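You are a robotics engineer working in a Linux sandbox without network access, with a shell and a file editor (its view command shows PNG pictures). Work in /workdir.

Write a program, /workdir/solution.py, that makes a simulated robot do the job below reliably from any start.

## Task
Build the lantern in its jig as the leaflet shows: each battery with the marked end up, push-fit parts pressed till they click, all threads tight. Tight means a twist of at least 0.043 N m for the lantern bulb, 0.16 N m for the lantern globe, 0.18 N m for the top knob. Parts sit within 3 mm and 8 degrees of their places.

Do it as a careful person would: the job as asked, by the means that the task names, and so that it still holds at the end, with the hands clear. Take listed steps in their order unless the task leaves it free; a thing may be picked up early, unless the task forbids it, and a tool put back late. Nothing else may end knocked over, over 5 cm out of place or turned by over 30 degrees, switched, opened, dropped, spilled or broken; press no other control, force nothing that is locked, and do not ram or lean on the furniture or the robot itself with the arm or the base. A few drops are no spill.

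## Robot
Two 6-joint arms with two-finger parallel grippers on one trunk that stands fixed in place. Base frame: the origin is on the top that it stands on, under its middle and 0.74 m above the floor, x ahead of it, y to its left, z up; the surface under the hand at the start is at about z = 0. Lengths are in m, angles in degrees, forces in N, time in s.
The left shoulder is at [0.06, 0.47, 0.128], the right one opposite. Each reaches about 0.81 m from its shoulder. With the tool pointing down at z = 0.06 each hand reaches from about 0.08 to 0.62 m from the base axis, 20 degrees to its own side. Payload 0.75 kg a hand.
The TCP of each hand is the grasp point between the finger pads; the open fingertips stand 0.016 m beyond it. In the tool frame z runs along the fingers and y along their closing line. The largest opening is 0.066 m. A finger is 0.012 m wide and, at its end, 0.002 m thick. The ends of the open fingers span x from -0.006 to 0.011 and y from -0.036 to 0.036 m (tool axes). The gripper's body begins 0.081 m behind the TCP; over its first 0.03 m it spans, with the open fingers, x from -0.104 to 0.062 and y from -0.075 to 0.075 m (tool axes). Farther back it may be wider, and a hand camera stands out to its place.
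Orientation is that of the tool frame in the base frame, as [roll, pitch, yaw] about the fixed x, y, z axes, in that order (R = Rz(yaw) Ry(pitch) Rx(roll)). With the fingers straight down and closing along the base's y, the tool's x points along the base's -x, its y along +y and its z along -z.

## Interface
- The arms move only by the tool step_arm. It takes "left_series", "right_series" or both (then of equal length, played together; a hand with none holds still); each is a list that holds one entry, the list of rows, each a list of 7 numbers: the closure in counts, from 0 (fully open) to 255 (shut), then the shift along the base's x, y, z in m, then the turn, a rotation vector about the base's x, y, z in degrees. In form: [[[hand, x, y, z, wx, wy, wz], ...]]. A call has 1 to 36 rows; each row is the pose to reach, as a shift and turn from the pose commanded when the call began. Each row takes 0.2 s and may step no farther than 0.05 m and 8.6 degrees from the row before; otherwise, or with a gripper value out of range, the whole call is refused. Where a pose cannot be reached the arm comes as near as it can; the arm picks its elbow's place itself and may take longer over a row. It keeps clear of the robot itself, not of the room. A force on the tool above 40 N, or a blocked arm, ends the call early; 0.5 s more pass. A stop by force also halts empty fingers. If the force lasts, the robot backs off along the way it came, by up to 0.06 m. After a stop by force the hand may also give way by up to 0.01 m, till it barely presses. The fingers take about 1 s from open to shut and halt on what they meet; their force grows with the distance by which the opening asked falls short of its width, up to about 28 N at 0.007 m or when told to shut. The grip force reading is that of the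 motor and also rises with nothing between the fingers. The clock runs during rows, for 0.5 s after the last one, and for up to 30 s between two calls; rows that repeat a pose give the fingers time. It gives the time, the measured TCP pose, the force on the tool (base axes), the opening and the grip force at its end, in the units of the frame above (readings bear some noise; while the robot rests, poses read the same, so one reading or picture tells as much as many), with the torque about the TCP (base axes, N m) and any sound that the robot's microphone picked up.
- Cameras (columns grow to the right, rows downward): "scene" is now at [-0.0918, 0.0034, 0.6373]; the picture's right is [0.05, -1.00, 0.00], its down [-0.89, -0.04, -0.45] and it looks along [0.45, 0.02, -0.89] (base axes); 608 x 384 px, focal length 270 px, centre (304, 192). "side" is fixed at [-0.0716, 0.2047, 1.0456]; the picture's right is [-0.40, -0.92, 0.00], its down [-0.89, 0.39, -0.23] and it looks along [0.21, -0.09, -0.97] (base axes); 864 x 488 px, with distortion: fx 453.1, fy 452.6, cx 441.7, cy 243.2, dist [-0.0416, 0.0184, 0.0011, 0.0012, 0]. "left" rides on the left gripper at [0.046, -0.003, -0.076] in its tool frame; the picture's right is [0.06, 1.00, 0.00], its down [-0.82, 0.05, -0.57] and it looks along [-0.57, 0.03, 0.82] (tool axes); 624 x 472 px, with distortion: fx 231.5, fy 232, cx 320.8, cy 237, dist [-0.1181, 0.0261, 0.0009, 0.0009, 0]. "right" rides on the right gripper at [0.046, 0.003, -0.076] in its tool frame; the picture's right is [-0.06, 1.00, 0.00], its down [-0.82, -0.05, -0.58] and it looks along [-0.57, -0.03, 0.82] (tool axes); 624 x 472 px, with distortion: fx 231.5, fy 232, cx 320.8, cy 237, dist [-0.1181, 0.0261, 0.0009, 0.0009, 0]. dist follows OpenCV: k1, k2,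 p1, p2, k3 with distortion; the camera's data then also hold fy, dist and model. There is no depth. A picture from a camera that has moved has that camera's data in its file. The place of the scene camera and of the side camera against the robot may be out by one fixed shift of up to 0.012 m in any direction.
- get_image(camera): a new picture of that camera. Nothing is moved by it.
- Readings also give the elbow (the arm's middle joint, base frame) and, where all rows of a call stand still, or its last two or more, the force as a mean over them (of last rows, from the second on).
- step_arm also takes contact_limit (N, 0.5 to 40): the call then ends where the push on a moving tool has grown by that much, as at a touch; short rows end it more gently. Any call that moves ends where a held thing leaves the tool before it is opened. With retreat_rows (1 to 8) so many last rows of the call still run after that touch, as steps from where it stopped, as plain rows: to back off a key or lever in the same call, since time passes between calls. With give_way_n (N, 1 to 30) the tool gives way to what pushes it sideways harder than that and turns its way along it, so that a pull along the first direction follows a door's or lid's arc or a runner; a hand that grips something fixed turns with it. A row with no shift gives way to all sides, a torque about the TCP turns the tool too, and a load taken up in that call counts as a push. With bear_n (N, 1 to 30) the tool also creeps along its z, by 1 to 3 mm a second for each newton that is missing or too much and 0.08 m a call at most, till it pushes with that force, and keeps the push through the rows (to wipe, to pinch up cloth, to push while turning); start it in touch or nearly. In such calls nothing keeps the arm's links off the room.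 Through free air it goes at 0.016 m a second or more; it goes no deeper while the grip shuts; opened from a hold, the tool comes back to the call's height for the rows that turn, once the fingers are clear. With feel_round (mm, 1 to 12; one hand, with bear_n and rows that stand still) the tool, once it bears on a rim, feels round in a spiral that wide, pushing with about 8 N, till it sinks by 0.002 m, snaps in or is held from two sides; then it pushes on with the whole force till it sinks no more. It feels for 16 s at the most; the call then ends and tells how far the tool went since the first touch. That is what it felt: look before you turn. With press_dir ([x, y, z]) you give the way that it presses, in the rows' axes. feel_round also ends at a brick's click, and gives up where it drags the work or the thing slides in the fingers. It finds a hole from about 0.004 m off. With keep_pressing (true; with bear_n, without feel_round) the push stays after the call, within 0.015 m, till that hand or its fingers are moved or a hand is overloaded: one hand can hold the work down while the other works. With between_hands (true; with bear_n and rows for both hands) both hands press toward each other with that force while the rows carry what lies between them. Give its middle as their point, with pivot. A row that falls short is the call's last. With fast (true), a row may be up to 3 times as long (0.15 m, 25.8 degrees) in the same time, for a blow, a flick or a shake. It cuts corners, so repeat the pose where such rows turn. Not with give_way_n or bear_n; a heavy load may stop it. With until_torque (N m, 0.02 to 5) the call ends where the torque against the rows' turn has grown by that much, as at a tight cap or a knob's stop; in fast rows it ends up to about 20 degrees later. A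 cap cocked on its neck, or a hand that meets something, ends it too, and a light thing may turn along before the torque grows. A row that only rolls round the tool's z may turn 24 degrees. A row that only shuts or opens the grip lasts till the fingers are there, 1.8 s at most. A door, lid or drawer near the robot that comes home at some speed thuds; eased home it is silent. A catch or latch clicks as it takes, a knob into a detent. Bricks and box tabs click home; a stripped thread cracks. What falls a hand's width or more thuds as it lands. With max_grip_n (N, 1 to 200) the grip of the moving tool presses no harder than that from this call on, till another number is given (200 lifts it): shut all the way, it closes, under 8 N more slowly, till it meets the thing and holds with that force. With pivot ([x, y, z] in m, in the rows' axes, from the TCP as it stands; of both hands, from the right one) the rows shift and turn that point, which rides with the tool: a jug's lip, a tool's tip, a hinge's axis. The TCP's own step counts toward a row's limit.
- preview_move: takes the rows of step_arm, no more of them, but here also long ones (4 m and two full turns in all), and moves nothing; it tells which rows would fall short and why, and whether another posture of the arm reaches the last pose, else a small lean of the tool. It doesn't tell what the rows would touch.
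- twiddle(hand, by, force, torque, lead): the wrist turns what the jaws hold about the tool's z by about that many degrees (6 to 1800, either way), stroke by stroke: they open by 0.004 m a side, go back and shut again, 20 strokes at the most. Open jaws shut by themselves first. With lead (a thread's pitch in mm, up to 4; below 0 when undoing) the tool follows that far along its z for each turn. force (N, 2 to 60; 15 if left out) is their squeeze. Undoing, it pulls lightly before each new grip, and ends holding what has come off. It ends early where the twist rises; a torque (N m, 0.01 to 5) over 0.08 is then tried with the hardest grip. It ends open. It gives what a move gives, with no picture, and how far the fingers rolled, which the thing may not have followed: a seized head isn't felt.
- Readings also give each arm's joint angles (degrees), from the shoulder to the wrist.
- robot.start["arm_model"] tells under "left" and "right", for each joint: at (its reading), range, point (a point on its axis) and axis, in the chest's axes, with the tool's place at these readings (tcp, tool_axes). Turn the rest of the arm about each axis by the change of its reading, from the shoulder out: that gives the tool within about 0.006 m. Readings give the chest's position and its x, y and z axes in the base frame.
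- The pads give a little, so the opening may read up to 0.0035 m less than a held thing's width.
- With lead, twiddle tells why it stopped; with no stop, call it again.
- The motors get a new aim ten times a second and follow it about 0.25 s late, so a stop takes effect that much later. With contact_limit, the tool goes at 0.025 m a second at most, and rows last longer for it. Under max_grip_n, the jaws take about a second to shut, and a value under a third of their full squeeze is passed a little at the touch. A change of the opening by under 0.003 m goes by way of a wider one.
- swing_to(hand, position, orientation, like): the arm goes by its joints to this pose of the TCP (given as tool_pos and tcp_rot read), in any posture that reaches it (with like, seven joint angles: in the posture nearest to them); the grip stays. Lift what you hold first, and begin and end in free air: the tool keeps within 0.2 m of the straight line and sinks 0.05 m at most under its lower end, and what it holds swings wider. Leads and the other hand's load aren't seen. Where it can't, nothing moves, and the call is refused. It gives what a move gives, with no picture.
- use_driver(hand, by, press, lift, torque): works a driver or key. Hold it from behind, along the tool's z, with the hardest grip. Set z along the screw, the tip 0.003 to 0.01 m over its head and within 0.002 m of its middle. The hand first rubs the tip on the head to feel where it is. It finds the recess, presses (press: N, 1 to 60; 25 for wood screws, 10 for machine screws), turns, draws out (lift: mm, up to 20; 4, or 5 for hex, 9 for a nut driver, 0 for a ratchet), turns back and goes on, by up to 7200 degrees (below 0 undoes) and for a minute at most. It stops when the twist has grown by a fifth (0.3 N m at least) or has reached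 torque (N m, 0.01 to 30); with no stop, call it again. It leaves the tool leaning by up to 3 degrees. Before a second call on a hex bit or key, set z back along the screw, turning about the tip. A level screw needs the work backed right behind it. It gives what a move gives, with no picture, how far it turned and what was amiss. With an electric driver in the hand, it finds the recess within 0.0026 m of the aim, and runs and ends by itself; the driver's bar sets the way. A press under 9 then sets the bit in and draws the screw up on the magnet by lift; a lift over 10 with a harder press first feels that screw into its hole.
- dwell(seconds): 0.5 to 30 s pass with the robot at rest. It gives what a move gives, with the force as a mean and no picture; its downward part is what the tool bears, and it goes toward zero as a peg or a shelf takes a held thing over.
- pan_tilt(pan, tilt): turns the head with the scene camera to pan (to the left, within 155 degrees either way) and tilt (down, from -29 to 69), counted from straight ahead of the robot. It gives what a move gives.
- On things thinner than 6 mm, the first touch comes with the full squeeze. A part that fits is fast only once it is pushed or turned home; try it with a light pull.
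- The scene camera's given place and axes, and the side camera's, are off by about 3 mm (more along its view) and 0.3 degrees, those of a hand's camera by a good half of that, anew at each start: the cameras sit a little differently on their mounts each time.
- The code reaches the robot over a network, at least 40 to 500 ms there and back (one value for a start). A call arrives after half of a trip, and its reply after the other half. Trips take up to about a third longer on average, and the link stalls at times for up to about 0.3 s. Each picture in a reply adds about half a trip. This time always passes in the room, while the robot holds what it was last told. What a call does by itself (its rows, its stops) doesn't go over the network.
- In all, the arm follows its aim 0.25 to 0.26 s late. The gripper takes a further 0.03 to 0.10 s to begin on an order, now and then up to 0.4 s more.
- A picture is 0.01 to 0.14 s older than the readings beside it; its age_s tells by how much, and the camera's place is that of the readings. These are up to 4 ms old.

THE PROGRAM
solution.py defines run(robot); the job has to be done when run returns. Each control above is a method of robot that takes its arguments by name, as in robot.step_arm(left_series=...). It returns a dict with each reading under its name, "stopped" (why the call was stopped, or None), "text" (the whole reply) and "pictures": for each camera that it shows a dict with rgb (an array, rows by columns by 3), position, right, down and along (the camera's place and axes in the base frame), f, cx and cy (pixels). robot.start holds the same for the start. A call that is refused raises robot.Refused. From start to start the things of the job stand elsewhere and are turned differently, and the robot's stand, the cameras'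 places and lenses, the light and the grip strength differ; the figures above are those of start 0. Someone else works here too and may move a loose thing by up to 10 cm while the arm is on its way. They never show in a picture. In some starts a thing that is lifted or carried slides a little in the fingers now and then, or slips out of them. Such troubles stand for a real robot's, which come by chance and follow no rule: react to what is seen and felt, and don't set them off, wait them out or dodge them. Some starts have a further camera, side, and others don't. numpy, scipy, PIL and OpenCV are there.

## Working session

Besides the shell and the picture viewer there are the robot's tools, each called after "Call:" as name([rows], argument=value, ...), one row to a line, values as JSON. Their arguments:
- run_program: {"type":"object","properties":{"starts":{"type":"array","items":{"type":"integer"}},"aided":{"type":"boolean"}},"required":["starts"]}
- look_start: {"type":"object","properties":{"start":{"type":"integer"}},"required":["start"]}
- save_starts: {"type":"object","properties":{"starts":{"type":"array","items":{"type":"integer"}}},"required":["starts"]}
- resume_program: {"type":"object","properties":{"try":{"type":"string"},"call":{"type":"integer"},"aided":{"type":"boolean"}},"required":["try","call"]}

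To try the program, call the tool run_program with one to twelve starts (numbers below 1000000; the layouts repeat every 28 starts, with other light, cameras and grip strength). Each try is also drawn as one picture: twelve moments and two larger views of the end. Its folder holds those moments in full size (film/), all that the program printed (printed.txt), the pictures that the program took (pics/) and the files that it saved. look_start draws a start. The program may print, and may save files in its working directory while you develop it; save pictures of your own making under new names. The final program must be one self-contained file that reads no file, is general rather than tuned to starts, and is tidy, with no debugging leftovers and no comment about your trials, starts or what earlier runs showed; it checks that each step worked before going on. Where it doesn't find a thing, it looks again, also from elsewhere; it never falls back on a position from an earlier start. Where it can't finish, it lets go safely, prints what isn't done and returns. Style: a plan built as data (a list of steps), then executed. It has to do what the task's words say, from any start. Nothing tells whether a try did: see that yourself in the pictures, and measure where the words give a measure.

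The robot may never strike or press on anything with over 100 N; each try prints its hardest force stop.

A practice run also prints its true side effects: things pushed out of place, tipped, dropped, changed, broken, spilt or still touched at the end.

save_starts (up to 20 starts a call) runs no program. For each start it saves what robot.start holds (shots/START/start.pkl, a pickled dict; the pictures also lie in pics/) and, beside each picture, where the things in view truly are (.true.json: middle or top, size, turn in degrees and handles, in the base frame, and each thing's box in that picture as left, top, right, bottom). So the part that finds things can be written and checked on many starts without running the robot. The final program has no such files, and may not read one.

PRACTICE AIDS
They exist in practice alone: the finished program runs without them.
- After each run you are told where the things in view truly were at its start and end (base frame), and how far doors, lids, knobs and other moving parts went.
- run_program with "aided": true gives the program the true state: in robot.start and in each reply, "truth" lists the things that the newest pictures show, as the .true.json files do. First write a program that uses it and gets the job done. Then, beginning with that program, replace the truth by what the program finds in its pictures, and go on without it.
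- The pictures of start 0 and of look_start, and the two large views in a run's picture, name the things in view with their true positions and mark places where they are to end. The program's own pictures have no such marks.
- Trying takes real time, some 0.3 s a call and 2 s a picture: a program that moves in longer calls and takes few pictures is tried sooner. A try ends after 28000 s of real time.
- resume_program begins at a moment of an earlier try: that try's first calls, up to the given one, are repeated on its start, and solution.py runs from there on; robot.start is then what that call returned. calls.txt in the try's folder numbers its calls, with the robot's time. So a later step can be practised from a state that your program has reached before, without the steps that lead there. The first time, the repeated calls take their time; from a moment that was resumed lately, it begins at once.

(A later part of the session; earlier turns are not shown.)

```bash
cd /workdir && cat src/j_route.py src/h_cell.py src/z_run.py
```

```text
# ---------------------------------------------------------------- choosing hands, holds and stops

LEANS = (0, 15, 30, 45, 52, 60, -15, -38, -45)
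PAD = np.array([3, 0, 10]) * MM
TIP_CORNERS = np.array([(x, y, 16.3) for x in (-3.5, 10) for y in (-1, 1)]) * MM

Hold = namedtuple('Hold', 'in_hand lean cost')
Grasp = namedtuple('Grasp', 'arm number hold source target last cost')


def opening_for(kind, play):
    return min((PARTS[kind].width + 2 * play) * MM, FULL_OPENING)


def holds_of(kind):
    """The ways to hold a part: from either end, straight or leaning about the fingers' closing line."""
    part, holds = PARTS[kind], []
    ends = [(pose(), part.tips)] + [(pose(Z * part.top * MM, OVER), part.under)] * bool(part.under)
    for (end, tips), yaw, lean in product(ends, part.yaws, LEANS):
        rot, (cos, sin) = tool_down(yaw, lean), np.abs(about(Z, lean)[:2, 0])
        pad = PAD * (lean != 0 or kind not in THREADS, 1, 1)
        tool = pose(Z * (tips + 6 * cos + 6.5 * sin) * MM - rot @ pad, rot)
        holds.append(Hold(inverse(end @ tool), lean, abs(lean) / 60 + 0.1 * (lean < 0)))
        short = 6.3 * sin + 7 * cos + 1.2 - (part.lying or np.inf)
        if short > 0 and not -30 < lean < 50:
            tool = shifted(tool, -X * np.sign(lean) * short * MM)
            holds.append(Hold(inverse(end @ tool), lean, holds[-1].cost + 0.3))
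    return holds


class Place:
    """A pose in which a part can rest.

    entry: how far above it (mm) the part begins to slide in; clear: how far above it the part is free;
    leans: those allowed there; cost: of stopping there on the way.
    """

    def __init__(self, where, entry=0.0, clear=0.0, leans=LEANS, cost=0.0):
        self.where, self.entry, self.clear, self.leans, self.cost = where, entry, max(entry, clear), leans, cost

    def posed(self, where):
        return Place(where, self.entry, self.clear)


class Router:
    """Finds the cheapest series of grasps that takes a thing to a place, if need be by way of stops."""

    def __init__(self, cell, thing):
        self.cell, self.thing, self.part = cell, thing, PARTS[thing.kind]
        self.holds = holds_of(thing.kind)

    def access(self, arm, place, hold, opening):
        """The risk of this hold at this place, and the equivalent pose of the part for which it is least."""
        heights = np.array([0, 5, 15, 35, max(60, place.clear + 25)])
        choices = []
        for angle in range(0, 360, self.part.period or 15):
            where = place.where @ pose(rot=about(Z, angle))
            tool = where @ inverse(hold.in_hand)
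            if tool[2, 2] > -0.45 or abs(tool[2, 1]) > 0.3:
                continue
            if apply(tool, TIP_CORNERS * (1, opening / MM / 2, 1))[:, 2].min() < 0.8 * MM:
                continue
            q = arm.posture(tool, margin=0.06)
            if q is not None:
                choices.append((0.03 * q[5] ** 2 + 0.1 * q[3] ** 2 + 0.4 * (q[4] < 0.4), angle, where, tool))
        best = np.inf, None
        for strain, _, where, tool in sorted(choices):
            if strain > best[0] - 0.05:
                break
            postures = [arm.posture(shifted(tool, Z * height * MM), margin=0.06) for height in heights]
            if all(q is not None for q in postures):
                room = self.cell.room(arm, postures, opening, [self.thing], grasping=True) / MM
                tightness = np.maximum(1 - room / np.minimum(7 + heights / 4, 17), 0)
                risk = strain + 0.4 * (postures[-1][2] < 0.6) + 1.5 * tightness @ tightness
                if room.min() > 0.3 and risk < best[0]:
                    best = risk, where
        return best

    def table(self, place, play=6):
        """Cost and pose for every arm and hold that works at a place."""
        found = {}
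        for arm, (number, hold) in product(self.cell.arms, enumerate(self.holds)):
            if hold.lean in place.leans:
                risk, where = self.access(arm, place, hold, opening_for(self.thing.kind, play))
                if where is not None:
                    found[arm, number] = risk + (hold.cost + self.thing.failures[arm, number] + 1) / 2, where
        return found

    def free_spots(self):
        """The roomiest spots of the table: between the arms, and before the left one."""
        grid = np.mgrid[0.1:0.44:0.01, -0.16:0.4:0.01].reshape(2, -1).T
        bodies = self.cell.obstacles(self.thing)
        room = np.min([distance_to(body, np.c_[grid, np.full(len(grid), z)]) - z / 4
                       for body in bodies for z in (0.002, 0.08)], axis=0) - self.thing.ball[1]
        far = np.array([np.linalg.norm(grid - arm.link.shoulder[:2], axis=1) for arm in self.cell.arms])
        spots = []
        for reach in (far.max(axis=0), far.max(axis=0), far.max(axis=0) - 0.04, far.max(axis=0) - 0.08, far[0], far[0]):
            score = np.minimum(room, 0.04) - np.maximum(reach - 0.54, 0) - 0.02 * reach
            for spot in spots:
                score[np.linalg.norm(grid - spot, axis=1) < 0.04] = -1
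            if room[score.argmax()] > 0.006:
                spots.append(grid[score.argmax()])
        return spots

    def stops(self):
        kind, part, stops = self.thing.kind, self.part, []
        for spot in self.free_spots():
            if kind != 'bar':
                stops.append(Place(upright(*spot), cost=1.5 * (kind in ('bulb', 'handle'))))
            if kind == 'handle':
                stops += [Place(upright(*spot, yaw), cost=1.5) for yaw in (45, 90, 135)]
            if kind == 'battery':
                stops.append(Place(pose((*spot, part.top * MM), OVER)))
            if part.lying:
                lying = pose((-part.top / 2 * MM, 0, part.lying * MM), ON_SIDE)
                stops += [Place(upright(*spot, yaw) @ lying, cost=0.5) for yaw in range(0, 360, 45)]
        for rack in self.cell.all('rack'):
            for x, y in {'bar': BAR_HOLES, 'bulb': [BULB_HOLE]}.get(kind, []):
                where = rack.where @ pose((x * MM, y * MM, 6 * MM))
                if all(np.linalg.norm((t.where - where)[:2, 3]) > 0.015 for t in self.cell.things if t is not rack):
                    stops.append(Place(where, 14))
        return stops

    def source(self, goal=None):
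        where = self.thing.where
        if goal and np.linalg.norm((where - goal.where)[:2, 3]) < 0.01:
            return Place(where, clear=max(goal.clear - (where - goal.where)[2, 3] / MM, 0))
        return Place(where, 14 * (where[2, 2] > 0.9 and where[2, 3] > 3 * MM))

    def effort(self, place=None):
        """The cost of the best grasp at a place, or where the thing is."""
        return min((cost for cost, _ in self.table(place or self.source()).values()), default=np.inf)

    def first_grasp(self, goal):
        """The grasp with which the best route begins, or None."""
        source = self.source(goal)
        places, tables = [source, goal], [self.table(source), self.table(goal, 2.5)]
        if not all(tables):
            return None

        def leg(a, b):
            return min([(tables[a][key][0] + tables[b][key][0] + places[b].cost, order, key)
                        for order, key in enumerate(tables[a]) if key in tables[b]], default=(np.inf, 0, None))

        if leg(0, 1)[0] > 1.2 + sum(min(cost for cost, _ in table.values()) for table in tables):
            places += self.stops()
            tables += [self.table(place) for place in places[2:]]
        costs = np.array([[leg(a, b)[0] for b in range(len(places))] for a in range(len(places))])
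        to_go = shortest_path(costs.T, indices=1)
        then = 1 + int(np.argmin((costs[0] + to_go)[1:]))
        cost, _, key = leg(0, then)
        if not np.isfinite(cost + to_go[then]):
            return None
        ends = [places[i].posed(tables[i][key][1]) for i in (0, then)]
        return Grasp(*key, self.holds[key[1]], *ends, then == 1, cost + to_go[then])

# ---------------------------------------------------------------- the robot at its table

class Thing(Body):
    """A part or a fixture, with what is known of its place.

    elusive: it stays on the map although a view missed it; misses: how often the fingers did not find it there;
    failures: how often each arm and hold went wrong with it.
    """

    def __init__(self, kind, where):
        super().__init__(list(SHAPES[kind]), where)
        self.kind, self.fitted, self.elusive, self.misses, self.failures = kind, False, False, 0, Counter()


class Cell:
    """Both arms, the cameras and the things on the table; unsure holds the spaces in which anything may stand."""

    def __init__(self, robot):
        self.robot = robot
        self.left, self.right = Arm(robot, 'left'), Arm(robot, 'right')
        self.arms = [self.left, self.right]
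        self.things, self.unsure = [], []
        self.fixtures = [Body([rod(52, 0, 75, 'black'), rod(30, 0, 500, 'black'),
                               rod(40, 250, 700, 'black', at=(-60, 0))], pose())]
        self.fixtures += [Body([rod(108, 0, 25, 'black'), rod(85, 0, 72, 'black'), rod(58, 0, 160, 'black')],
                               upright(*arm.link.shoulder[:2])) for arm in self.arms]

    def other(self, arm):
        return self.right if arm is self.left else self.left

    def all(self, kind):
        return [t for t in self.things if t.kind == kind]

    @property
    def base(self):
        return self.all('base')[0]

    def obstacles(self, *but):
        """The fixtures, and the things that no hand holds."""
        return self.fixtures + [t for t in self.things if t not in (*but, self.left.held, self.right.held)]

    def lantern(self):
        """The base and what has been fitted to it."""
        return [self.base] + [t for t in self.things if t.fitted]

    def holder_with(self, thing):
        """The holder in which a thing stands and all that stands in it; empty if the thing is in none."""
        for holder in self.things:
            if holder.kind in CONTENTS:
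                inside = [t for t in self.things if t.kind in PARTS and distance_to(holder, t.where[:3, 3]) < 2 * MM]
                if thing in inside:
                    return [holder] + inside
        return []

    def balls(self, arm, postures, width=None, load=True):
        hand = hand_balls(arm.width if width is None else width)
        if arm.held and load:
            hand = np.vstack([hand, load_balls(Body(arm.held.solids, arm.in_hand))])
        postures = np.atleast_2d(postures)
        return arm_balls(arm.link, postures + arm.offsets(postures[-1], arm.error), hand)

    def room(self, arm, postures, width=None, spare=(), grasping=False):
        """The gap that the arm leaves to anything in each of these postures.

        When grasping, the load, the other arm and the gap between fingers and table don't count,
        and all but the fingers have to keep farther off.
        """
        centres, radii = self.balls(arm, postures, width, not grasping)
        wary = radii + 8 * MM * grasping * (np.arange(len(radii)) >= FINGER_BALLS)
        least = clearance(centres, wary, self.unsure + self.obstacles(*spare))
        least = np.minimum(least, (centres[..., 2] - radii)[:, FINGER_BALLS * grasping:].min(axis=1))
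        least = np.minimum(least, clearance(centres[:, :HAND_BALLS], radii[:HAND_BALLS] + GUARD + arm.wariness, [arm.foot]))
        if not grasping:
            others, sizes = self.balls(self.other(arm), self.other(arm).q)
            apart = np.linalg.norm(centres[:, None, ::8] - others[0, ::8, None], axis=-1).min(axis=(1, 2))
            for i in np.flatnonzero(apart < 0.25):
                least[i] = min(least[i], (cdist(centres[i], others[0]) - radii[:, None] - sizes).min())
        return least

    def waypoints(self, arm, goal):
        """Postures above the arm and above its goal, and drawn-in ones between the two."""
        found = [arm.posture(shifted(arm.tool_at(q), Z * up), q) for q in (arm.q, goal) for up in (0.03, 0.07, 0.12, 0.2)]
        wrists = ((0.5, 0.32), (0.44, 0.39), (0.4, 0.26), (0.34, 0.42), (0.28, 0.34), (0.54, 0.25))
        for share, (radius, height), aside in product((0, 0.5, 1), wrists, (0, -25, 25)):
            q = arm.q + share * (goal - arm.q)
            wrist = arm.link.shoulder + about(Z, aside) @ spin(2, arm.link.sense * q[0]) @ (radius, 0, height)
            rot = about(Z, aside) @ arm.link.tool(q)[:3, :3]
            for rot in [rot] + [swing(rot[:, 2], -Z) @ rot] * bool(rot[2, 2] > -0.9):
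                found.append(arm.posture(pose(wrist + HAND * rot[:, 2], rot), q))
        return [q for q in found if q is not None]

    def way(self, arm, goal, wanted=0.025):
        """A short series of postures that leads to the goal with room to spare."""
        nodes = np.array([arm.q, goal] + self.waypoints(arm, goal))
        ends, end_rooms = arm.link.tool(nodes[:2])[:, :3, 3], self.room(arm, nodes[:2])

        def shortfall(postures):
            eased = np.minimum(0.9 * end_rooms, end_rooms - MM) + 0.2 * cdist(arm.link.tool(postures)[:, :3, 3], ends)
            return np.maximum(np.minimum(eased.min(axis=1), wanted) - self.room(arm, postures), 0)

        nodes = nodes[shortfall(nodes) < 5 * MM]
        effort = nodes * (1, 1, 1, 0.3, 0.5, 0.2)
        costs, checked = cdist(effort, effort) + 0.1, set()
        while True:
            total, before = shortest_path(costs, indices=0, return_predecessors=True)
            if not np.isfinite(total[1]):
                raise Trouble(f'the {arm.name} arm finds no free way')
            path = [1]
            while path[0]:
                path.insert(0, before[path[0]])
            unchecked = set(zip(path, path[1:])) - checked
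            if not unchecked:
                return list(nodes[path[1:]])
            for a, b in unchecked:
                count = int((np.abs(nodes[b] - nodes[a]) / (0.03, 0.03, 0.03, 0.08, 0.06, 0.15)).max()) + 3
                short = shortfall(np.linspace(nodes[a], nodes[b], count)).max() / MM
                costs[a, b] += np.inf if short > 15 else (short / 5) ** 2
            checked |= unchecked

    def travel(self, arm, goal):
        """Takes the arm to a posture on a way that keeps clear of everything."""
        if goal is None:
            raise Trouble(f'the {arm.name} arm cannot reach there')
        arm.follow(self.way(arm, goal))

    def reach_any(self, arm, tools):
        """Travels to the first of these tool poses that has room; tells whether there was one."""
        for tool in tools:
            goal = arm.posture(tool, margin=0.05)
            if goal is not None and self.room(arm, [goal])[0] > 0.03:
                self.travel(arm, goal)
                return True
        return False

    def rise(self, arm, space):
        """Takes an arm up out of a space."""
        for q in [arm.q] + self.waypoints(arm, arm.q):
            if clearance(*self.balls(arm, q), [space])[0] > 0.01:
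                if q is arm.q:
                    return
                if self.room(arm, [q])[0] > 0.01:
                    return self.travel(arm, q)

    def park(self, arm):
        """Takes an arm out of the way, to its own side."""
        outward = 10 * np.sign(arm.link.shoulder[1])
        at = arm.link.shoulder * (1, 1, 0) + about(Z, outward) @ (0.3, 0, 0.26)
        goal = arm.posture(pose(at, tool_down(outward)))
        if np.abs(goal - arm.q).max() > 0.15:
            self.travel(arm, goal)

    def picture(self, camera, arms):
        """A new picture, in which these arms may be in the way."""
        view = View(self.robot.get_image(camera=camera)['pictures'][camera])
        for arm in arms:
            centres, radii = self.balls(arm, arm.q)
            view.robot_balls += zip(centres[0], radii + 5 * MM)
        return view

    def look(self, arm):
        """A new picture from a hand's camera, placed by the arm's calibration."""
        view = self.picture(arm.name, [self.other(arm)])
        exact = arm.link.joints(view.where @ inverse(arm.mount), arm.q)
        arm.q = view.q = arm.q if exact is None else exact
        view.arm, view.where, view.doubt = arm, arm.camera_at(arm.q), spread(0.5, 0.2)
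        view.hands, view.last_row = [Body(finger_shape(arm.width), arm.tool)], 0.55 * view.size[1]
        return view


class Calibration:
    """Finds the arms' errors and the base's place from pictures of the base taken in many postures."""

    def __init__(self, cell, base):
        self.cell, self.base, self.first_guess, self.records = cell, base, base.where, []
        arm = np.r_[np.radians([1, 1, 1, 3, 3, 3, 0.15]), np.full(3, 1.5 * MM), np.radians([0.2] * 3)]
        self.scale = np.r_[arm, arm, 15 * MM, 15 * MM, 0.7 * MM, np.radians([0.05, 0.05, 3])]
        self.expected = np.r_[cell.left.error, cell.right.error, np.zeros(6)]
        self.state, self.cov = self.expected.copy(), np.diag(self.scale ** 2)

    def predict(self, arm, q, state):
        """The base's pose in a hand camera's frame."""
        error = state[:13] if arm is self.cell.left else state[13:26]
        return inverse(arm.camera_at(q, error)) @ nudged(self.first_guess, state[26:])

    def slopes(self, arm, q):
        here = self.predict(arm, q, self.state)
        out = np.zeros((6, len(self.state)))
        for i in np.r_[np.arange(13) + 13 * (arm is self.cell.right), 26:32]:
            out[:, i] = gap(here, self.predict(arm, q, self.state + 1e-6 * np.eye(len(self.state))[i])) / 1e-6
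        return here, out

    def add(self, view):
        """Takes in one picture; tells whether the base was recognised in it."""
        _, slopes = self.slopes(view.arm, view.q)
        prior = slopes @ self.cov @ slopes.T + spread(0.3, 0.15)
        unsure = np.sqrt(np.trace(prior[:3, :3])) * view.focal[0] / np.linalg.norm(view.eye - self.base.where[:3, 3])
        start = swung_to_match(view, self.base, min(8 + 3 * unsure, 60))
        fit = Fit(self.base, [view.exact()], prior, start=start, reaches=(9, 6, 4, 2.5, 2))
        if fit.count < 60 or fit.agreement < 0.55:
            return False
        lhs, rhs = fit.sightings[0].equations(fit.where)
        damping = np.linalg.inv(np.eye(6) + lhs @ spread(0.2, 0.08))
        self.records.append((view.arm, view.q, inverse(view.where) @ fit.where, damping @ lhs, damping @ rhs))
        self.solve()
        return True

    def solve(self):
        for _ in range(2):
            lhs, rhs = np.diag(self.scale ** -2), (self.state - self.expected) / self.scale ** 2
            self.misfits = []
            for arm, q, seen, h, g in self.records:
                here, slopes = self.slopes(arm, q)
                miss = gap(seen, here)
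                self.misfits.append(np.sqrt(miss @ h @ miss / 6))
                weight = 1 if seen is self.records[-1][2] and not _ else 1 / (1 + (self.misfits[-1] / 4) ** 2)
                lhs += weight * slopes.T @ h @ slopes
                rhs += weight * slopes.T @ (h @ miss + g)
            self.cov = np.linalg.inv(lhs)
            self.state -= self.cov @ rhs
        self.cell.left.error, self.cell.right.error = self.state[:13].copy(), self.state[13:26].copy()
        self.base.where = nudged(self.first_guess, self.state[26:])



# ---------------------------------------------------------------- the job

PLAN = [
    Step('battery', (-23, 23, 9.9), entry=36),
    Step('battery', (23, -23, 9.9), entry=36),
    Step('battery', (23, 23, 71.3), entry=36, over=True),
    Step('battery', (-23, -23, 71.3), entry=36, over=True),
    Step('disc', (0, 0, 70.8), entry=11.5),
    Step('cover', (0, 0, 38.5), entry=9, clear=50, snaps=True, bulky=True),
    Step('cone', (0, 0, 92.9), entry=29, drop=6),
    Step('button', (-43.3, 0, 92.9), entry=9, clear=15),
    Step('bulb', (0, 0, 117), entry=11),
    Step('tube', (0, 0, 119.7), entry=8, clear=36),
    Step('gasket', (0, 0, 92.9), entry=14.5, clear=78),
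    Step('globe', (0, 0, 100.5), entry=8, clear=70, bulky=True),
    *[Step('bar', (x, y, 92.9), entry=9.6, snaps=True) for x, y in POSTS],
    Step('hood', (0, 0, 189), entry=36),
    Step('washer', (0, 0, 207), entry=18),
    Step('knob', (0, 0, 215), entry=10),
    Step('handle', (0, 0, 195), entry=9, clear=40, snaps=True)]
ON_THE_TABLE = ['rack', 'stand', 'leaflet'] + [step.kind for step in PLAN if step.kind not in ('bar', 'handle')]


def run(robot):
    fitter, to_do = Fitter(Scout(Cell(robot))), list(PLAN)
    try:
        fitter.scout.begin(ON_THE_TABLE)
        while to_do:
            if to_do[0].bulky:
                fitter.make_room(to_do)
            fitter.carry_out(to_do[0])
            to_do.pop(0)
    except Trouble as trouble:
        print(f'Stopped: {trouble}.')
    fitter.stand_clear()
    print('Not fitted: ' + ', '.join(step.kind for step in to_do) if to_do else 'The lantern is built.')
```

```bash
cd /workdir && cat src/c_parts.py src/i_scout.py
```

```text
# ---------------------------------------------------------------- the parts (mm, standing on z = 0)

def corners(offset):
    return [(sx * offset, sy * offset) for sx in (-1, 1) for sy in (-1, 1)]


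def rod(radius, z0, z1, top, side=None, at=(0, 0), **options):
    return Prism(Outline(radius, at), z0, z1, top, side, **options)


def slab(half, z0, z1, top, side=None, at=(0, 0), corner=0.0, **options):
    return Prism(Outline(half, at, corner), z0, z1, top, side, **options)


def bore(size, z0, z1, colour, at=(0, 0)):
    return Outline(size, at), z0, z1, colour


def ring(outer, inner, z0, z1, top, side=None, inside=None, at=(0, 0), **options):
    return rod(outer, z0, z1, top, side, at, holes=[bore(inner, z0, z1, inside or top, at)], **options)


def capped(radius, height, chamfer, colour, hole, inside):
    return [rod(radius, 0, height - chamfer, colour, holes=[bore(hole, 0, 9, inside)]),
            Taper(radius, radius - chamfer, height - chamfer, height, colour, edges='t')]


WELLS, POSTS, LEGS = corners(23), corners(43.3), [(0, -36.2), (0, 36.2)]
BAR_HOLES, BULB_HOLE = [(0, y) for y in (45, 0, -45, -90)], (0, 90)

SHAPES = {
    'base': [
        slab((56.1, 56.1), 3, 37.4, 'yellow', 'ochre', corner=7, edges='t', trust=0.5,
             holes=[bore(16.9, 9.4, 99, 'well', at) for at in WELLS]),
        slab((53.1, 53.1), 37.4, 46, 'yellow', 'ochre', corner=6, edges='th',
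             holes=[bore(16.9, 0, 46, 'ochre', at) for at in WELLS]),
        rod(4.85, 46, 82.6, 'black', edges='tf'),
        slab((68, 78), 0, 3, 'white', edges=''),
        *[rod(8.1, 9.4, 9.9, 'gold', at=at, edges='t') for at in WELLS],
        *[slab(half, 46, 46.1, 'black', at=(x, y), edges='t', trust=0.4) for x, y in corners(43.7)
          for half in [(1.3, 5.5), (5.5, 1.3)][:1 + (x * y < 0)]]],
    'battery': [rod(16, 0, 1, 'mirror', edges='b'), rod(16.4, 1, 45.7, 'red', edges='tf'),
                rod(16.4, 45.7, 59.6, 'white', edges='tf'), rod(4.7, 59.6, 61.4, 'white', edges='')],
    'disc': [rod(42.2, 0, 3, 'green', edges='tb'), ring(38.3, 27, 3, 3.1, 'gold', inside='green', edges='th'),
             ring(12, 5.2, 3, 15, 'black', inside='pit')],
    'cover': [
        slab((55.4, 55.4), 0, 54.4, 'black', corner=7, edges='tb', trust=0.15),
        ring(26.4, 23.8, 54.4, 68.9, 'yellow', 'ochre', 'well'),
        rod(11.2, 54.4, 88.3, 'white', 'chalk', holes=[bore(5.2, 76, 99, 'black')], edges='tf'),
        Taper(11.2, 10.2, 88.3, 89.3, 'white', holes=[bore(5.2, 76, 89.3, 'black')], edges='th', trust=0.6),
        rod(4, 54.4, 63.4, 'white', at=(-43.3, 0), edges='tf'),
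        *[ring(9.6, 6.1, 54.4, 64, 'yellow', 'ochre', 'well', at) for at in POSTS]],
    'cone': [rod(22.5, 0, 17.6, 'any', holes=[bore(11.25, 0, 17.6, 'gloom')], edges='tb', trust=0.25),
             Taper(22.5, 15.6, 17.6, 26.8, 'mirror', 'any', holes=[bore(11.25, 0, 26.8, 'gloom')], edges='th')],
    'button': capped(8.8, 15, 0.8, 'red', 4.2, 'well'),
    'bulb': [rod(4.85, 0, 11, 'chalk', edges='bf', trust=0.6), Taper(4.85, 8.5, 11, 18, 'cream', edges=''),
             rod(8.5, 18, 31, 'cream'), Taper(8.5, 6, 31, 36.3, 'cream', edges='t')],
    'tube': [rod(14.5, 0, 47.8, 'white', 'mirror', holes=[bore(11.45, 0, 23, 'slate'), bore(11.45, 25, 47.8, 'slate')])],
    'gasket': [ring(30.1, 26.9, 0, 7.8, 'orange')],
    'globe': [rod(29.8, 80, 87.5, 'black'), rod(4, 87.5, 123.3, 'steel', edges='f', trust=0.7),
              ring(30, 27, 0, 6, 'slate', edges='b', trust=0.7), rod(29.5, 6, 80, 'glass', edges='')],
    'bar': [rod(5.95, 0, 102.7, 'mirror', 'any')],
    'hood': [
        slab((56.4, 56.4), 0, 6, 'yellow', 'ochre', corner=7, edges='th',
             holes=[bore(6.7, 0, 6, 'well', at) for at in POSTS]),
        ring(19, 4.4, 6, 18, 'yellow', 'ochre', 'well', edges='h'),
        *[slab((8.75, 8.75), 6, 15, 'black', at=at, holes=[bore((6.2, 6.2), 0, 15, 'black', at)], edges='tbf')
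          for at in LEGS]],
    'washer': [ring(13, 4.5, 0, 7.8, 'blue', inside='pit')],
    'knob': capped(15, 19.8, 1.5, 'black', 4.2, 'pit'),
    'handle': [slab((6.4, 41.8), 64, 75.5, 'black', corner=1), *[slab((6, 6), 0, 64, 'black', at=at) for at in LEGS]],
    'stand': [slab((20.3, 53), 0, 4, 'slate', edges='tb'),
              *[slab((9.5, 9.5), 4, 14, 'slate', at=at, edges='', holes=[bore((7, 7), 0, 14, 'pit', at)]) for at in LEGS]],
    'rack': [slab((19.5, 109.3), 0, 20.5, 'slate',
                  holes=[bore(7.3, 6, 20.5, 'pit', at) for at in BAR_HOLES] + [bore(5.7, 6, 20.5, 'pit', BULB_HOLE)])],
    'leaflet': [slab((1, 217), 0, 297, 'white', edges=''), slab((1, 36), 10, 82, 'yellow', at=(-0.2, -135), edges='tbf')],
}

# width: between the fingers; tips, under: how near the fingertips come to the foot, or from below to the top;
# period: of its symmetry about z (0: round); yaws: directions to hold it from; lying: height of its axis if it lies.
Part = namedtuple('Part', 'width tips under top period yaws lying')
PARTS = {
    'battery': Part(32.8, 39, 39, 61.4, 0, [0], 16.4),
    'disc': Part(24, 4.5, None, 15, 0, [0], None),
    'cover': Part(52.8, 56.5, None, 89.3, 360, range(0, 360, 30), None),
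    'cone': Part(45, 10, 12, 26.8, 0, [0], 22.5),
    'button': Part(17.6, 3, 3, 15, 0, [0], 8.8),
    'bulb': Part(17, 19, None, 36.3, 0, [0], 8.5),
    'tube': Part(29, 26, 26, 47.8, 0, [0], 14.5),
    'gasket': Part(60.2, 1.5, 1.5, 7.8, 0, [0], None),
    'globe': Part(59.6, 70, None, 123.3, 0, [0], 30),
    'bar': Part(12, 80, 80, 103.5, 0, [0], 6),
    'hood': Part(38, 7.8, None, 18, 180, [90], None),
    'washer': Part(26, 1.5, 1.5, 7.8, 0, [0], None),
    'knob': Part(30, 4, 4, 19.8, 0, [0], 15),
    'handle': Part(12.8, 58, None, 75.5, 180, [90], None)}
# mouth: how far above its seat the thread takes (mm); degrees: from there till tight; squeeze: to run it down with.
Thread = namedtuple('Thread', 'mouth degrees torque squeeze')
THREADS = {'bulb': Thread(4, 880, 0.043, 200), 'globe': Thread(7.5, 680, 0.16, 7), 'knob': Thread(8, 2170, 0.18, 12)}
REVERSIBLE = ('tube', 'gasket', 'bar', 'washer')
OVER, ON_SIDE = about(X, 180), about(Y, 90)
CONTENTS = {'rack': [('bar', pose(np.r_[at, 6] * MM)) for at in BAR_HOLES], 'stand': [('handle', pose(Z * 4 * MM))]}


def rests_of(kind):
    """The poses in which a thing can rest on the table at the origin, the upright one first, with their yaw periods."""
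    if kind not in PARTS:
        return [(pose(rot=about(Y, 26 * (kind == 'leaflet'))), 180 if kind == 'stand' else 360)]
    part = PARTS[kind]
    rests = [(pose(), part.period)]
    if kind not in REVERSIBLE + ('cover', 'globe'):
        rests.append((pose(Z * part.top * MM, OVER), part.period))
    if kind == 'bar':
        rests.append((pose(Z * 6 * MM), 0))
    if part.lying:
        rests.append((pose(np.array([-part.top / 2, 0, part.lying]) * MM, ON_SIDE), 180 if kind in REVERSIBLE else 360))
    return rests


def finger_shape(width):
    outline = [(-3, -0.3, 16.3), (9.5, -0.3, 16.3), (-3, 2.5, 16.3), (9.5, 2.5, 16.3),
               (-15, -0.3, -60), (28, -0.3, -60), (-15, 32, -60), (28, 32, -60)]
    return [Hull([(x, side * (width / MM / 2 + y), z) for x, y, z in outline], 'finger') for side in (-1, 1)]


# Things are sought in rounds, so that those already found cannot pass for others.
ROUNDS = (('cover', 'hood', 'disc', 'rack', 'stand'), ('leaflet',), ('globe', 'battery', 'gasket', 'washer', 'knob'),
          ('button', 'bulb', 'tube', 'cone', 'bar', 'handle'))
NEARLY_SYMMETRIC = {'cover': 90, 'hood': 90, 'rack': 180}
# Tool poses to calibrate in: the place from the base's foot; yaw from the arm's heading, lean and roll.
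CALIBRATION = {
    'left': [(-0.05, -0.05, 0.19, 0, 0, 0), (0, 0.2, 0.24, -45, 45, 25), (-0.1, 0.05, 0.19, 45, 45, 0),
             (0.1, 0.2, 0.24, 0, 25, -25), (-0.1, 0, 0.19, 90, 45, 0), (-0.2, 0.15, 0.24, 0, 45, 25),
             (0, 0.1, 0.19, 0, 45, 0), (-0.1, 0.2, 0.24, 0, 45, -25)],
    'right': [(-0.05, -0.1, 0.24, 0, 25, 25), (-0.1, -0.1, 0.19, -45, 45, 0), (0.05, -0.25, 0.24, 45, 45, 0),
              (-0.05, -0.2, 0.24, 45, 45, -25), (0, -0.15, 0.24, -90, -25, 25), (-0.05, -0.05, 0.19, 0, 45, 0),
              (0.05, -0.25, 0.24, 0, 45, 25), (-0.15, -0.2, 0.24, 45, 25, -25)]}
BEHIND_LEAFLET = slab((100, 232), -100, 297, 'white', at=(84, 0))
ANY_PART = Body([slab((340, 650), 0, 125, 'table', at=(300, 0))], pose())


def with_contents(thing):
    return [thing] + [Thing(part, thing.where @ at) for part, at in CONTENTS.get(thing.kind, [])]


def best_views(body, views, others):
    """The few views that show most of a body."""
    def nearness(view):
        local = apply(inverse(view.where), body.ball[0])
        pixel = view.image_of(local)
        return (local[2] > 0.03 and view.inside(pixel, 10) and pixel[1] < view.last_row) / np.linalg.norm(local)

    near = [view for view in sorted(views, key=nearness, reverse=True)[:7] if nearness(view)]
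    return sorted(near, key=lambda view: -nearness(view) * len(Edges(view, body, others)) ** 2)[:3]


class Scout:
    """Finds the things and keeps track of where they are; mistakes holds where a kind seemed to be, but was not."""

    def __init__(self, cell):
        self.cell, self.missing, self.looks = cell, [], 0
        self.visited, self.hints, self.mistakes = [], [], []

    def begin(self, kinds):
        """Finds the base, calibrates both arms on it, and maps these kinds of things."""
        cell = self.cell
        cell.unsure = [ANY_PART, self.backdrop(0.49)]
        base = self.find_base()
        cell.things.append(base)
        cell.unsure = [ANY_PART, self.backdrop(base.where[0, 3] + 0.2)]
        views = self.calibrate(base)
        next_bench = [slab((270, 250), 0, 60, 'table', at=(380, -690)), slab((60, 220), 0, 280, 'white', at=(590, -760))]
        cell.fixtures.append(Body(next_bench, pose(Y * base.where[1, 3])))
        views += self.look_around(Chart(views, cell.obstacles()), 12)
        self.missing = [Thing(kind, base.where) for kind in kinds]
        self.search(list(self.missing), views, rounds=6)
        if not cell.all('leaflet'):
            cell.fixtures.append(cell.unsure[1])
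        cell.unsure = []

    @staticmethod
    def backdrop(x):
        return Body([slab((20, 700), 0, 300, 'white')], pose((x, -0.1, 0), about(Y, 20)))

    def find_base(self):
        for pan, tilt in ((None, None), (10, 60), (30, 50), (-15, 50)):
            if pan is not None:
                for arm in self.cell.arms:
                    self.cell.park(arm)
                self.cell.robot.pan_tilt(pan=pan, tilt=tilt)
            view = self.cell.picture('scene', self.cell.arms)
            for _, spot in Chart([view], self.cell.fixtures[1:]).matches(Thing('base', pose()), range(-40, 41, 10), 3):
                fit = Fit(Thing('base', spot), [view], spread((8, 8, 6), (0.5, 0.5, 6)), reaches=(5, 4, 2.5, 2))
                if fit.count > 100 and fit.agreement > 0.75:
                    foot = view.eye + (fit.where[:3, 3] - view.eye) * view.eye[2] / (view.eye - fit.where[:3, 3])[2]
                    return Thing('base', upright(*foot[:2], heading(fit.where[:3, 0])))
        raise Trouble('the base is nowhere to be seen')

    def calibrate(self, base):
        cell, calibration, views = self.cell, Calibration(self.cell, base), []
        for arm in cell.arms:
            cell.park(cell.other(arm))
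            outward, taken = unit((base.where[:3, 3] - arm.link.shoulder) * (1, 1, 0)), 0
            for *offset, yaw, lean, roll in CALIBRATION[arm.name]:
                rot = tool_down(heading(outward) + yaw, lean, roll)
                tools = [pose(base.where[:3, 3] + offset - back * outward + up * Z, rot)
                         for back in (0, 0.04, 0.08, 0.12, 0.16) for up in (0, 0.02, 0.04, 0.07)]
                if cell.reach_any(arm, tools):
                    views.append(cell.look(arm))
                    taken += calibration.add(views[-1])
            if taken < 3:
                raise Trouble(f"the {arm.name} hand's camera does not recognise the base")
        for view in views:
            view.where = view.arm.camera_at(view.q)
        return views

    def look_at(self, point):
        """A view of a point of the table, from another side each time; None if no arm gets there."""
        cell = self.cell
        self.visited.append(point)
        for arm in sorted(cell.arms, key=lambda arm: np.linalg.norm(point - arm.link.shoulder)):
            tools, outward = [], heading(point - arm.link.shoulder)
            for aside, lean, height in product(np.roll((0, 50, -50, 100, -100), -(self.looks % 3)), (0, 15, 30, 45), (0.27, 0.33)):
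                eye = point + about(Z, outward + aside) @ (-height * np.tan(np.radians(lean + 13)), 0, height)
                rot = tool_down(outward + aside, lean)
                tools.append(pose(eye - rot @ arm.mount[:3, 3], rot))
            if any(arm.posture(tool, margin=0.05) is not None for tool in tools):
                cell.park(cell.other(arm))
                if cell.reach_any(arm, tools):
                    return cell.look(arm)
        return None

    def look_around(self, chart, count, near=None, radius=0.1):
        """New views of the places that the chart knows least, above all round a point."""
        reach = np.min([np.linalg.norm(TABLE - arm.link.shoulder[:2], axis=-1) for arm in self.cell.arms], axis=0)
        wanted = np.float32((reach < 0.68) & IN_REACH)
        for body in chart.known:
            for height in np.arange(0, top_of(body), 0.07):
                wanted *= distance_to(body, GROUND + height * Z) > 0.015
        if near is not None:
            wanted *= np.exp(-0.5 * (np.linalg.norm(TABLE - near[:2], axis=-1) / radius) ** 2)
        views = []
        for _ in range(count):
            blind = cv2.GaussianBlur(wanted / (1 + (chart.weights[0] / 0.8) ** 2), (0, 0), 0.04 / PITCH) * (wanted > 0)
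            for point in self.visited:
                blind[np.linalg.norm(GROUND - point, axis=-1) < 0.07] *= 0.1
            if near is None and views and blind.max() < 0.3:
                break
            view = self.look_at(GROUND[np.unravel_index(blind.argmax(), blind.shape)])
            if view:
                views.append(view)
                chart.add(view)
        return views

    def look_closer(self, count):
        """New views of the places that were most like something missing."""
        views = []
        for _, point in sorted(self.hints, key=lambda hint: -hint[0]):
            if len(views) < count and all(np.linalg.norm(point - seen) > 0.04 for seen in self.visited):
                views += filter(None, [self.look_at(point)])
        return views

    def examine(self, kind, where, views):
        """How clearly the views show a thing near a pose or near one that looks much the same (0 to 1), and its pose."""
        known, solids = self.cell.obstacles(), group(with_contents(Thing(kind, pose()))).solids

        def fitted(where, reaches=(9, 6, 4, 2.5, 2), chosen=None):
            body = Body(solids, where)
            prior = level_spread(where, (5, 5, 0.4), (0.3, 0.3, 5))
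            return Fit(body, chosen or best_views(body, views, known), prior, known, reaches=reaches)

        def refined(fit):
            shifts = [0 * X] * (0.2 < fit.agreement < 0.8) + [5 * X, -5 * X, 5 * Y, -5 * Y] * (0.35 < fit.agreement < 0.75)
            return max([fit] + [fitted(shifted(fit.where, shift * MM)) for shift in shifts], key=lambda fit: fit.agreement)

        def best_twin(fit, shifts):
            chosen = [sighting.view for sighting in fit.sightings]
            twins = [fitted(fit.where @ pose(Y * shift * MM, about(Z, yaw)), (4, 2), chosen)
                     for yaw, shift in product(range(0, 360, NEARLY_SYMMETRIC[kind]), shifts)]
            return max(twins, key=lambda twin: twin.agreement + likeness(Body(solids, twin.where), chosen, known)[0])

        fit = fitted(where)
        if fit.agreement > 0.2 and kind in NEARLY_SYMMETRIC:
            fit = best_twin(refined(best_twin(fit, (0, 45, -45) if kind == 'rack' else [0])), [0])
        else:
            fit = refined(fit)
        return fit.agreement * min(fit.count / 25, 1), fit.where

    def best_pose(self, kind, chart, views, upright_only):
        """How clearly the views show a thing of this kind at its likeliest pose, and that thing; None if nowhere."""
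        spots, tried = [], []
        for rest, period in rests_of(kind)[:1 if upright_only else None]:
            yaws = range(-6, 7, 3) if kind == 'leaflet' else range(0, NEARLY_SYMMETRIC.get(kind, period) or 1, 10)
            spots += [(score, spot @ rest) for score, spot in chart.matches(Thing(kind, rest), yaws, 20) if score > 0.45]
        spots += [(0.5, t.where @ at) for t in self.cell.things for part, at in CONTENTS.get(t.kind, []) if part == kind]
        ruled_out = self.cell.obstacles() + [Body([BEHIND_LEAFLET], t.where) for t in self.cell.all('leaflet')]
        ruled_out += [Body([rod(12, -12, 12, 'table')], pose(point)) for other, point in self.mistakes if other == kind]

        def possible(where):
            return all(distance_to(other, Thing(kind, where).ball[0]) > 0 for other in ruled_out)

        best, found = 0, (0, None)
        for score, where in sorted(spots, key=lambda spot: -spot[0]):
            if score + 1.35 > best and possible(where):
                clarity, fitted = self.examine(kind, where, views)
                tried.append((score + clarity, Thing(kind, where).ball[0] * (1, 1, 0)))
                if clarity > 0.55 and score + 1.5 * clarity > best and possible(fitted):
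                    best, found = score + 1.5 * clarity, (clarity, Thing(kind, fitted))
        self.hints += tried * (not best)
        return found

    def assign(self, things, views, upright_only):
        """Gives missing things the places at which the views show them, the clearest first."""
        chart, offers = Chart(views, self.cell.obstacles()), {}
        while things:
            for thing in things:
                offers[thing.kind] = offers.get(thing.kind) or self.best_pose(thing.kind, chart, views, upright_only)
            thing = max(things, key=lambda thing: offers[thing.kind][0])
            if not offers[thing.kind][1]:
                return
            thing.where = offers.pop(thing.kind)[1].where
            things.remove(thing)
            self.missing.remove(thing)
            self.cell.things += with_contents(thing)
            offers = {kind: (clarity, rival) for kind, (clarity, rival) in offers.items()
                      if not rival or distance_to(thing, rival.ball[0]) > 0}

    def search(self, things, views, rounds, near=None):
        """Puts missing things back on the map, with more views while any of them is not found."""
        for attempt in range(rounds):
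            self.hints = []
            for kinds in ROUNDS:
                wanted = [thing for thing in things if thing.kind in kinds and thing in self.missing]
                if wanted:
                    self.assign(wanted, views, upright_only=near is None and not attempt)
            if attempt == rounds - 1 or not any(thing in self.missing for thing in things):
                return
            self.looks += 1
            views = views + self.look_closer(1 + attempt // 2)
            views += self.look_around(Chart(views, self.cell.obstacles()), 2 + attempt // 2, near, 0.07 * (1 + attempt))

    def find_again(self, things, near, views=(), rounds=6):
        """Takes things off the map and looks for them, first round a point."""
        cell = self.cell
        for arm in cell.arms:
            cell.rise(arm, ANY_PART)
        for thing in things:
            if thing in cell.things:
                cell.things.remove(thing)
                self.missing.append(thing)
        cell.unsure, self.visited = [ANY_PART], []
        try:
            views = list(views) + self.look_around(Chart(views, cell.obstacles()), 2, near, 0.06)
            self.search(things, views, rounds, near)
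        finally:
            cell.unsure = []

    def sighted(self, things, view, reaches=(0, 25)):
        """Tells whether a view shows some things close to where they were together, and corrects their places."""
        others, body = self.cell.obstacles(*things), group(things)
        lean = 2 if body.where[2, 2] > 0.9 and body.where[2, 3] > 3 * MM else 0.3
        for reach in reaches:
            start = swung_to_match(view, body, reach, others) if reach else None
            turning = 1.5 if len(things) > 1 else 3 + reach / 3
            prior = level_spread(body.where, (3 + reach / 3, 3 + reach / 3, 0.4), (lean, lean, turning))
            fit = Fit(body, [view], prior, others, start, (9, 6, 4, 2.5, 2))
            needed = 0.5 if likeness(Body(body.solids, fit.where), [view], others)[0] > 0.25 else 0.7
            if fit.count >= 12 and fit.agreement > needed + reach / 250:
                for thing in things:
                    thing.where = fit.where @ inverse(body.where) @ thing.where
                return True
        return False

    def displaced(self, view, near):
        """The loose parts near a point that a view should show, but doesn't."""
        gone = []
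        for thing in self.cell.things:
            if thing.kind in PARTS and not (thing.fitted or thing.elusive) and np.linalg.norm(thing.ball[0] - near) < 0.16:
                others = self.cell.obstacles(thing)
                match, pixels = likeness(thing, [view], others)
                if pixels > 300 and match < 0.35:
                    gone += [thing] * bool(Fit(thing, [view], level_spread(thing.where, 1.5, 1), others).agreement < 0.4)
        return gone

    def check(self, thing, view):
        """Measures a loose thing's place; it and its neighbours are sought if they have moved. Tells if all was well."""
        holder = self.cell.holder_with(thing)
        in_holder = bool(holder) and self.sighted(holder, view, (0, 15))
        seen = self.sighted([thing], view, [0] if in_holder else (0, 25))
        thing.elusive |= in_holder and not seen
        gone = [other for other in self.displaced(view, thing.ball[0]) if other is not thing]
        gone += [thing] * (not seen and not thing.elusive)
        if gone:
            middles = [other.ball[0] for other in gone]
            self.find_again(gone, middles[-1], [view], rounds=4)
            for other, middle in zip(gone, middles):
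                other.elusive = np.linalg.norm(other.ball[0] - middle) < 6 * MM
                self.restore(other)
        return not gone

    def restore(self, thing):
        """Keeps a thing on the map that a search did not find."""
        if thing in self.missing:
            self.missing.remove(thing)
            self.cell.things.append(thing)

    def track_lantern(self, view):
        """Follows the lantern as it shifts in its jig; returns the base's pose as this view has it."""
        members, base = self.cell.lantern(), self.cell.base
        fit = Fit(group(members), [view], spread((0.6, 0.6, 0.1), (0.05, 0.05, 0.4)), self.cell.obstacles(*members))
        if fit.count < 40 or fit.agreement < 0.4:
            return base.where
        move = fit.where @ inverse(base.where)
        for member in members:
            member.where = move @ member.where
        return fit.seen_at[0]
```

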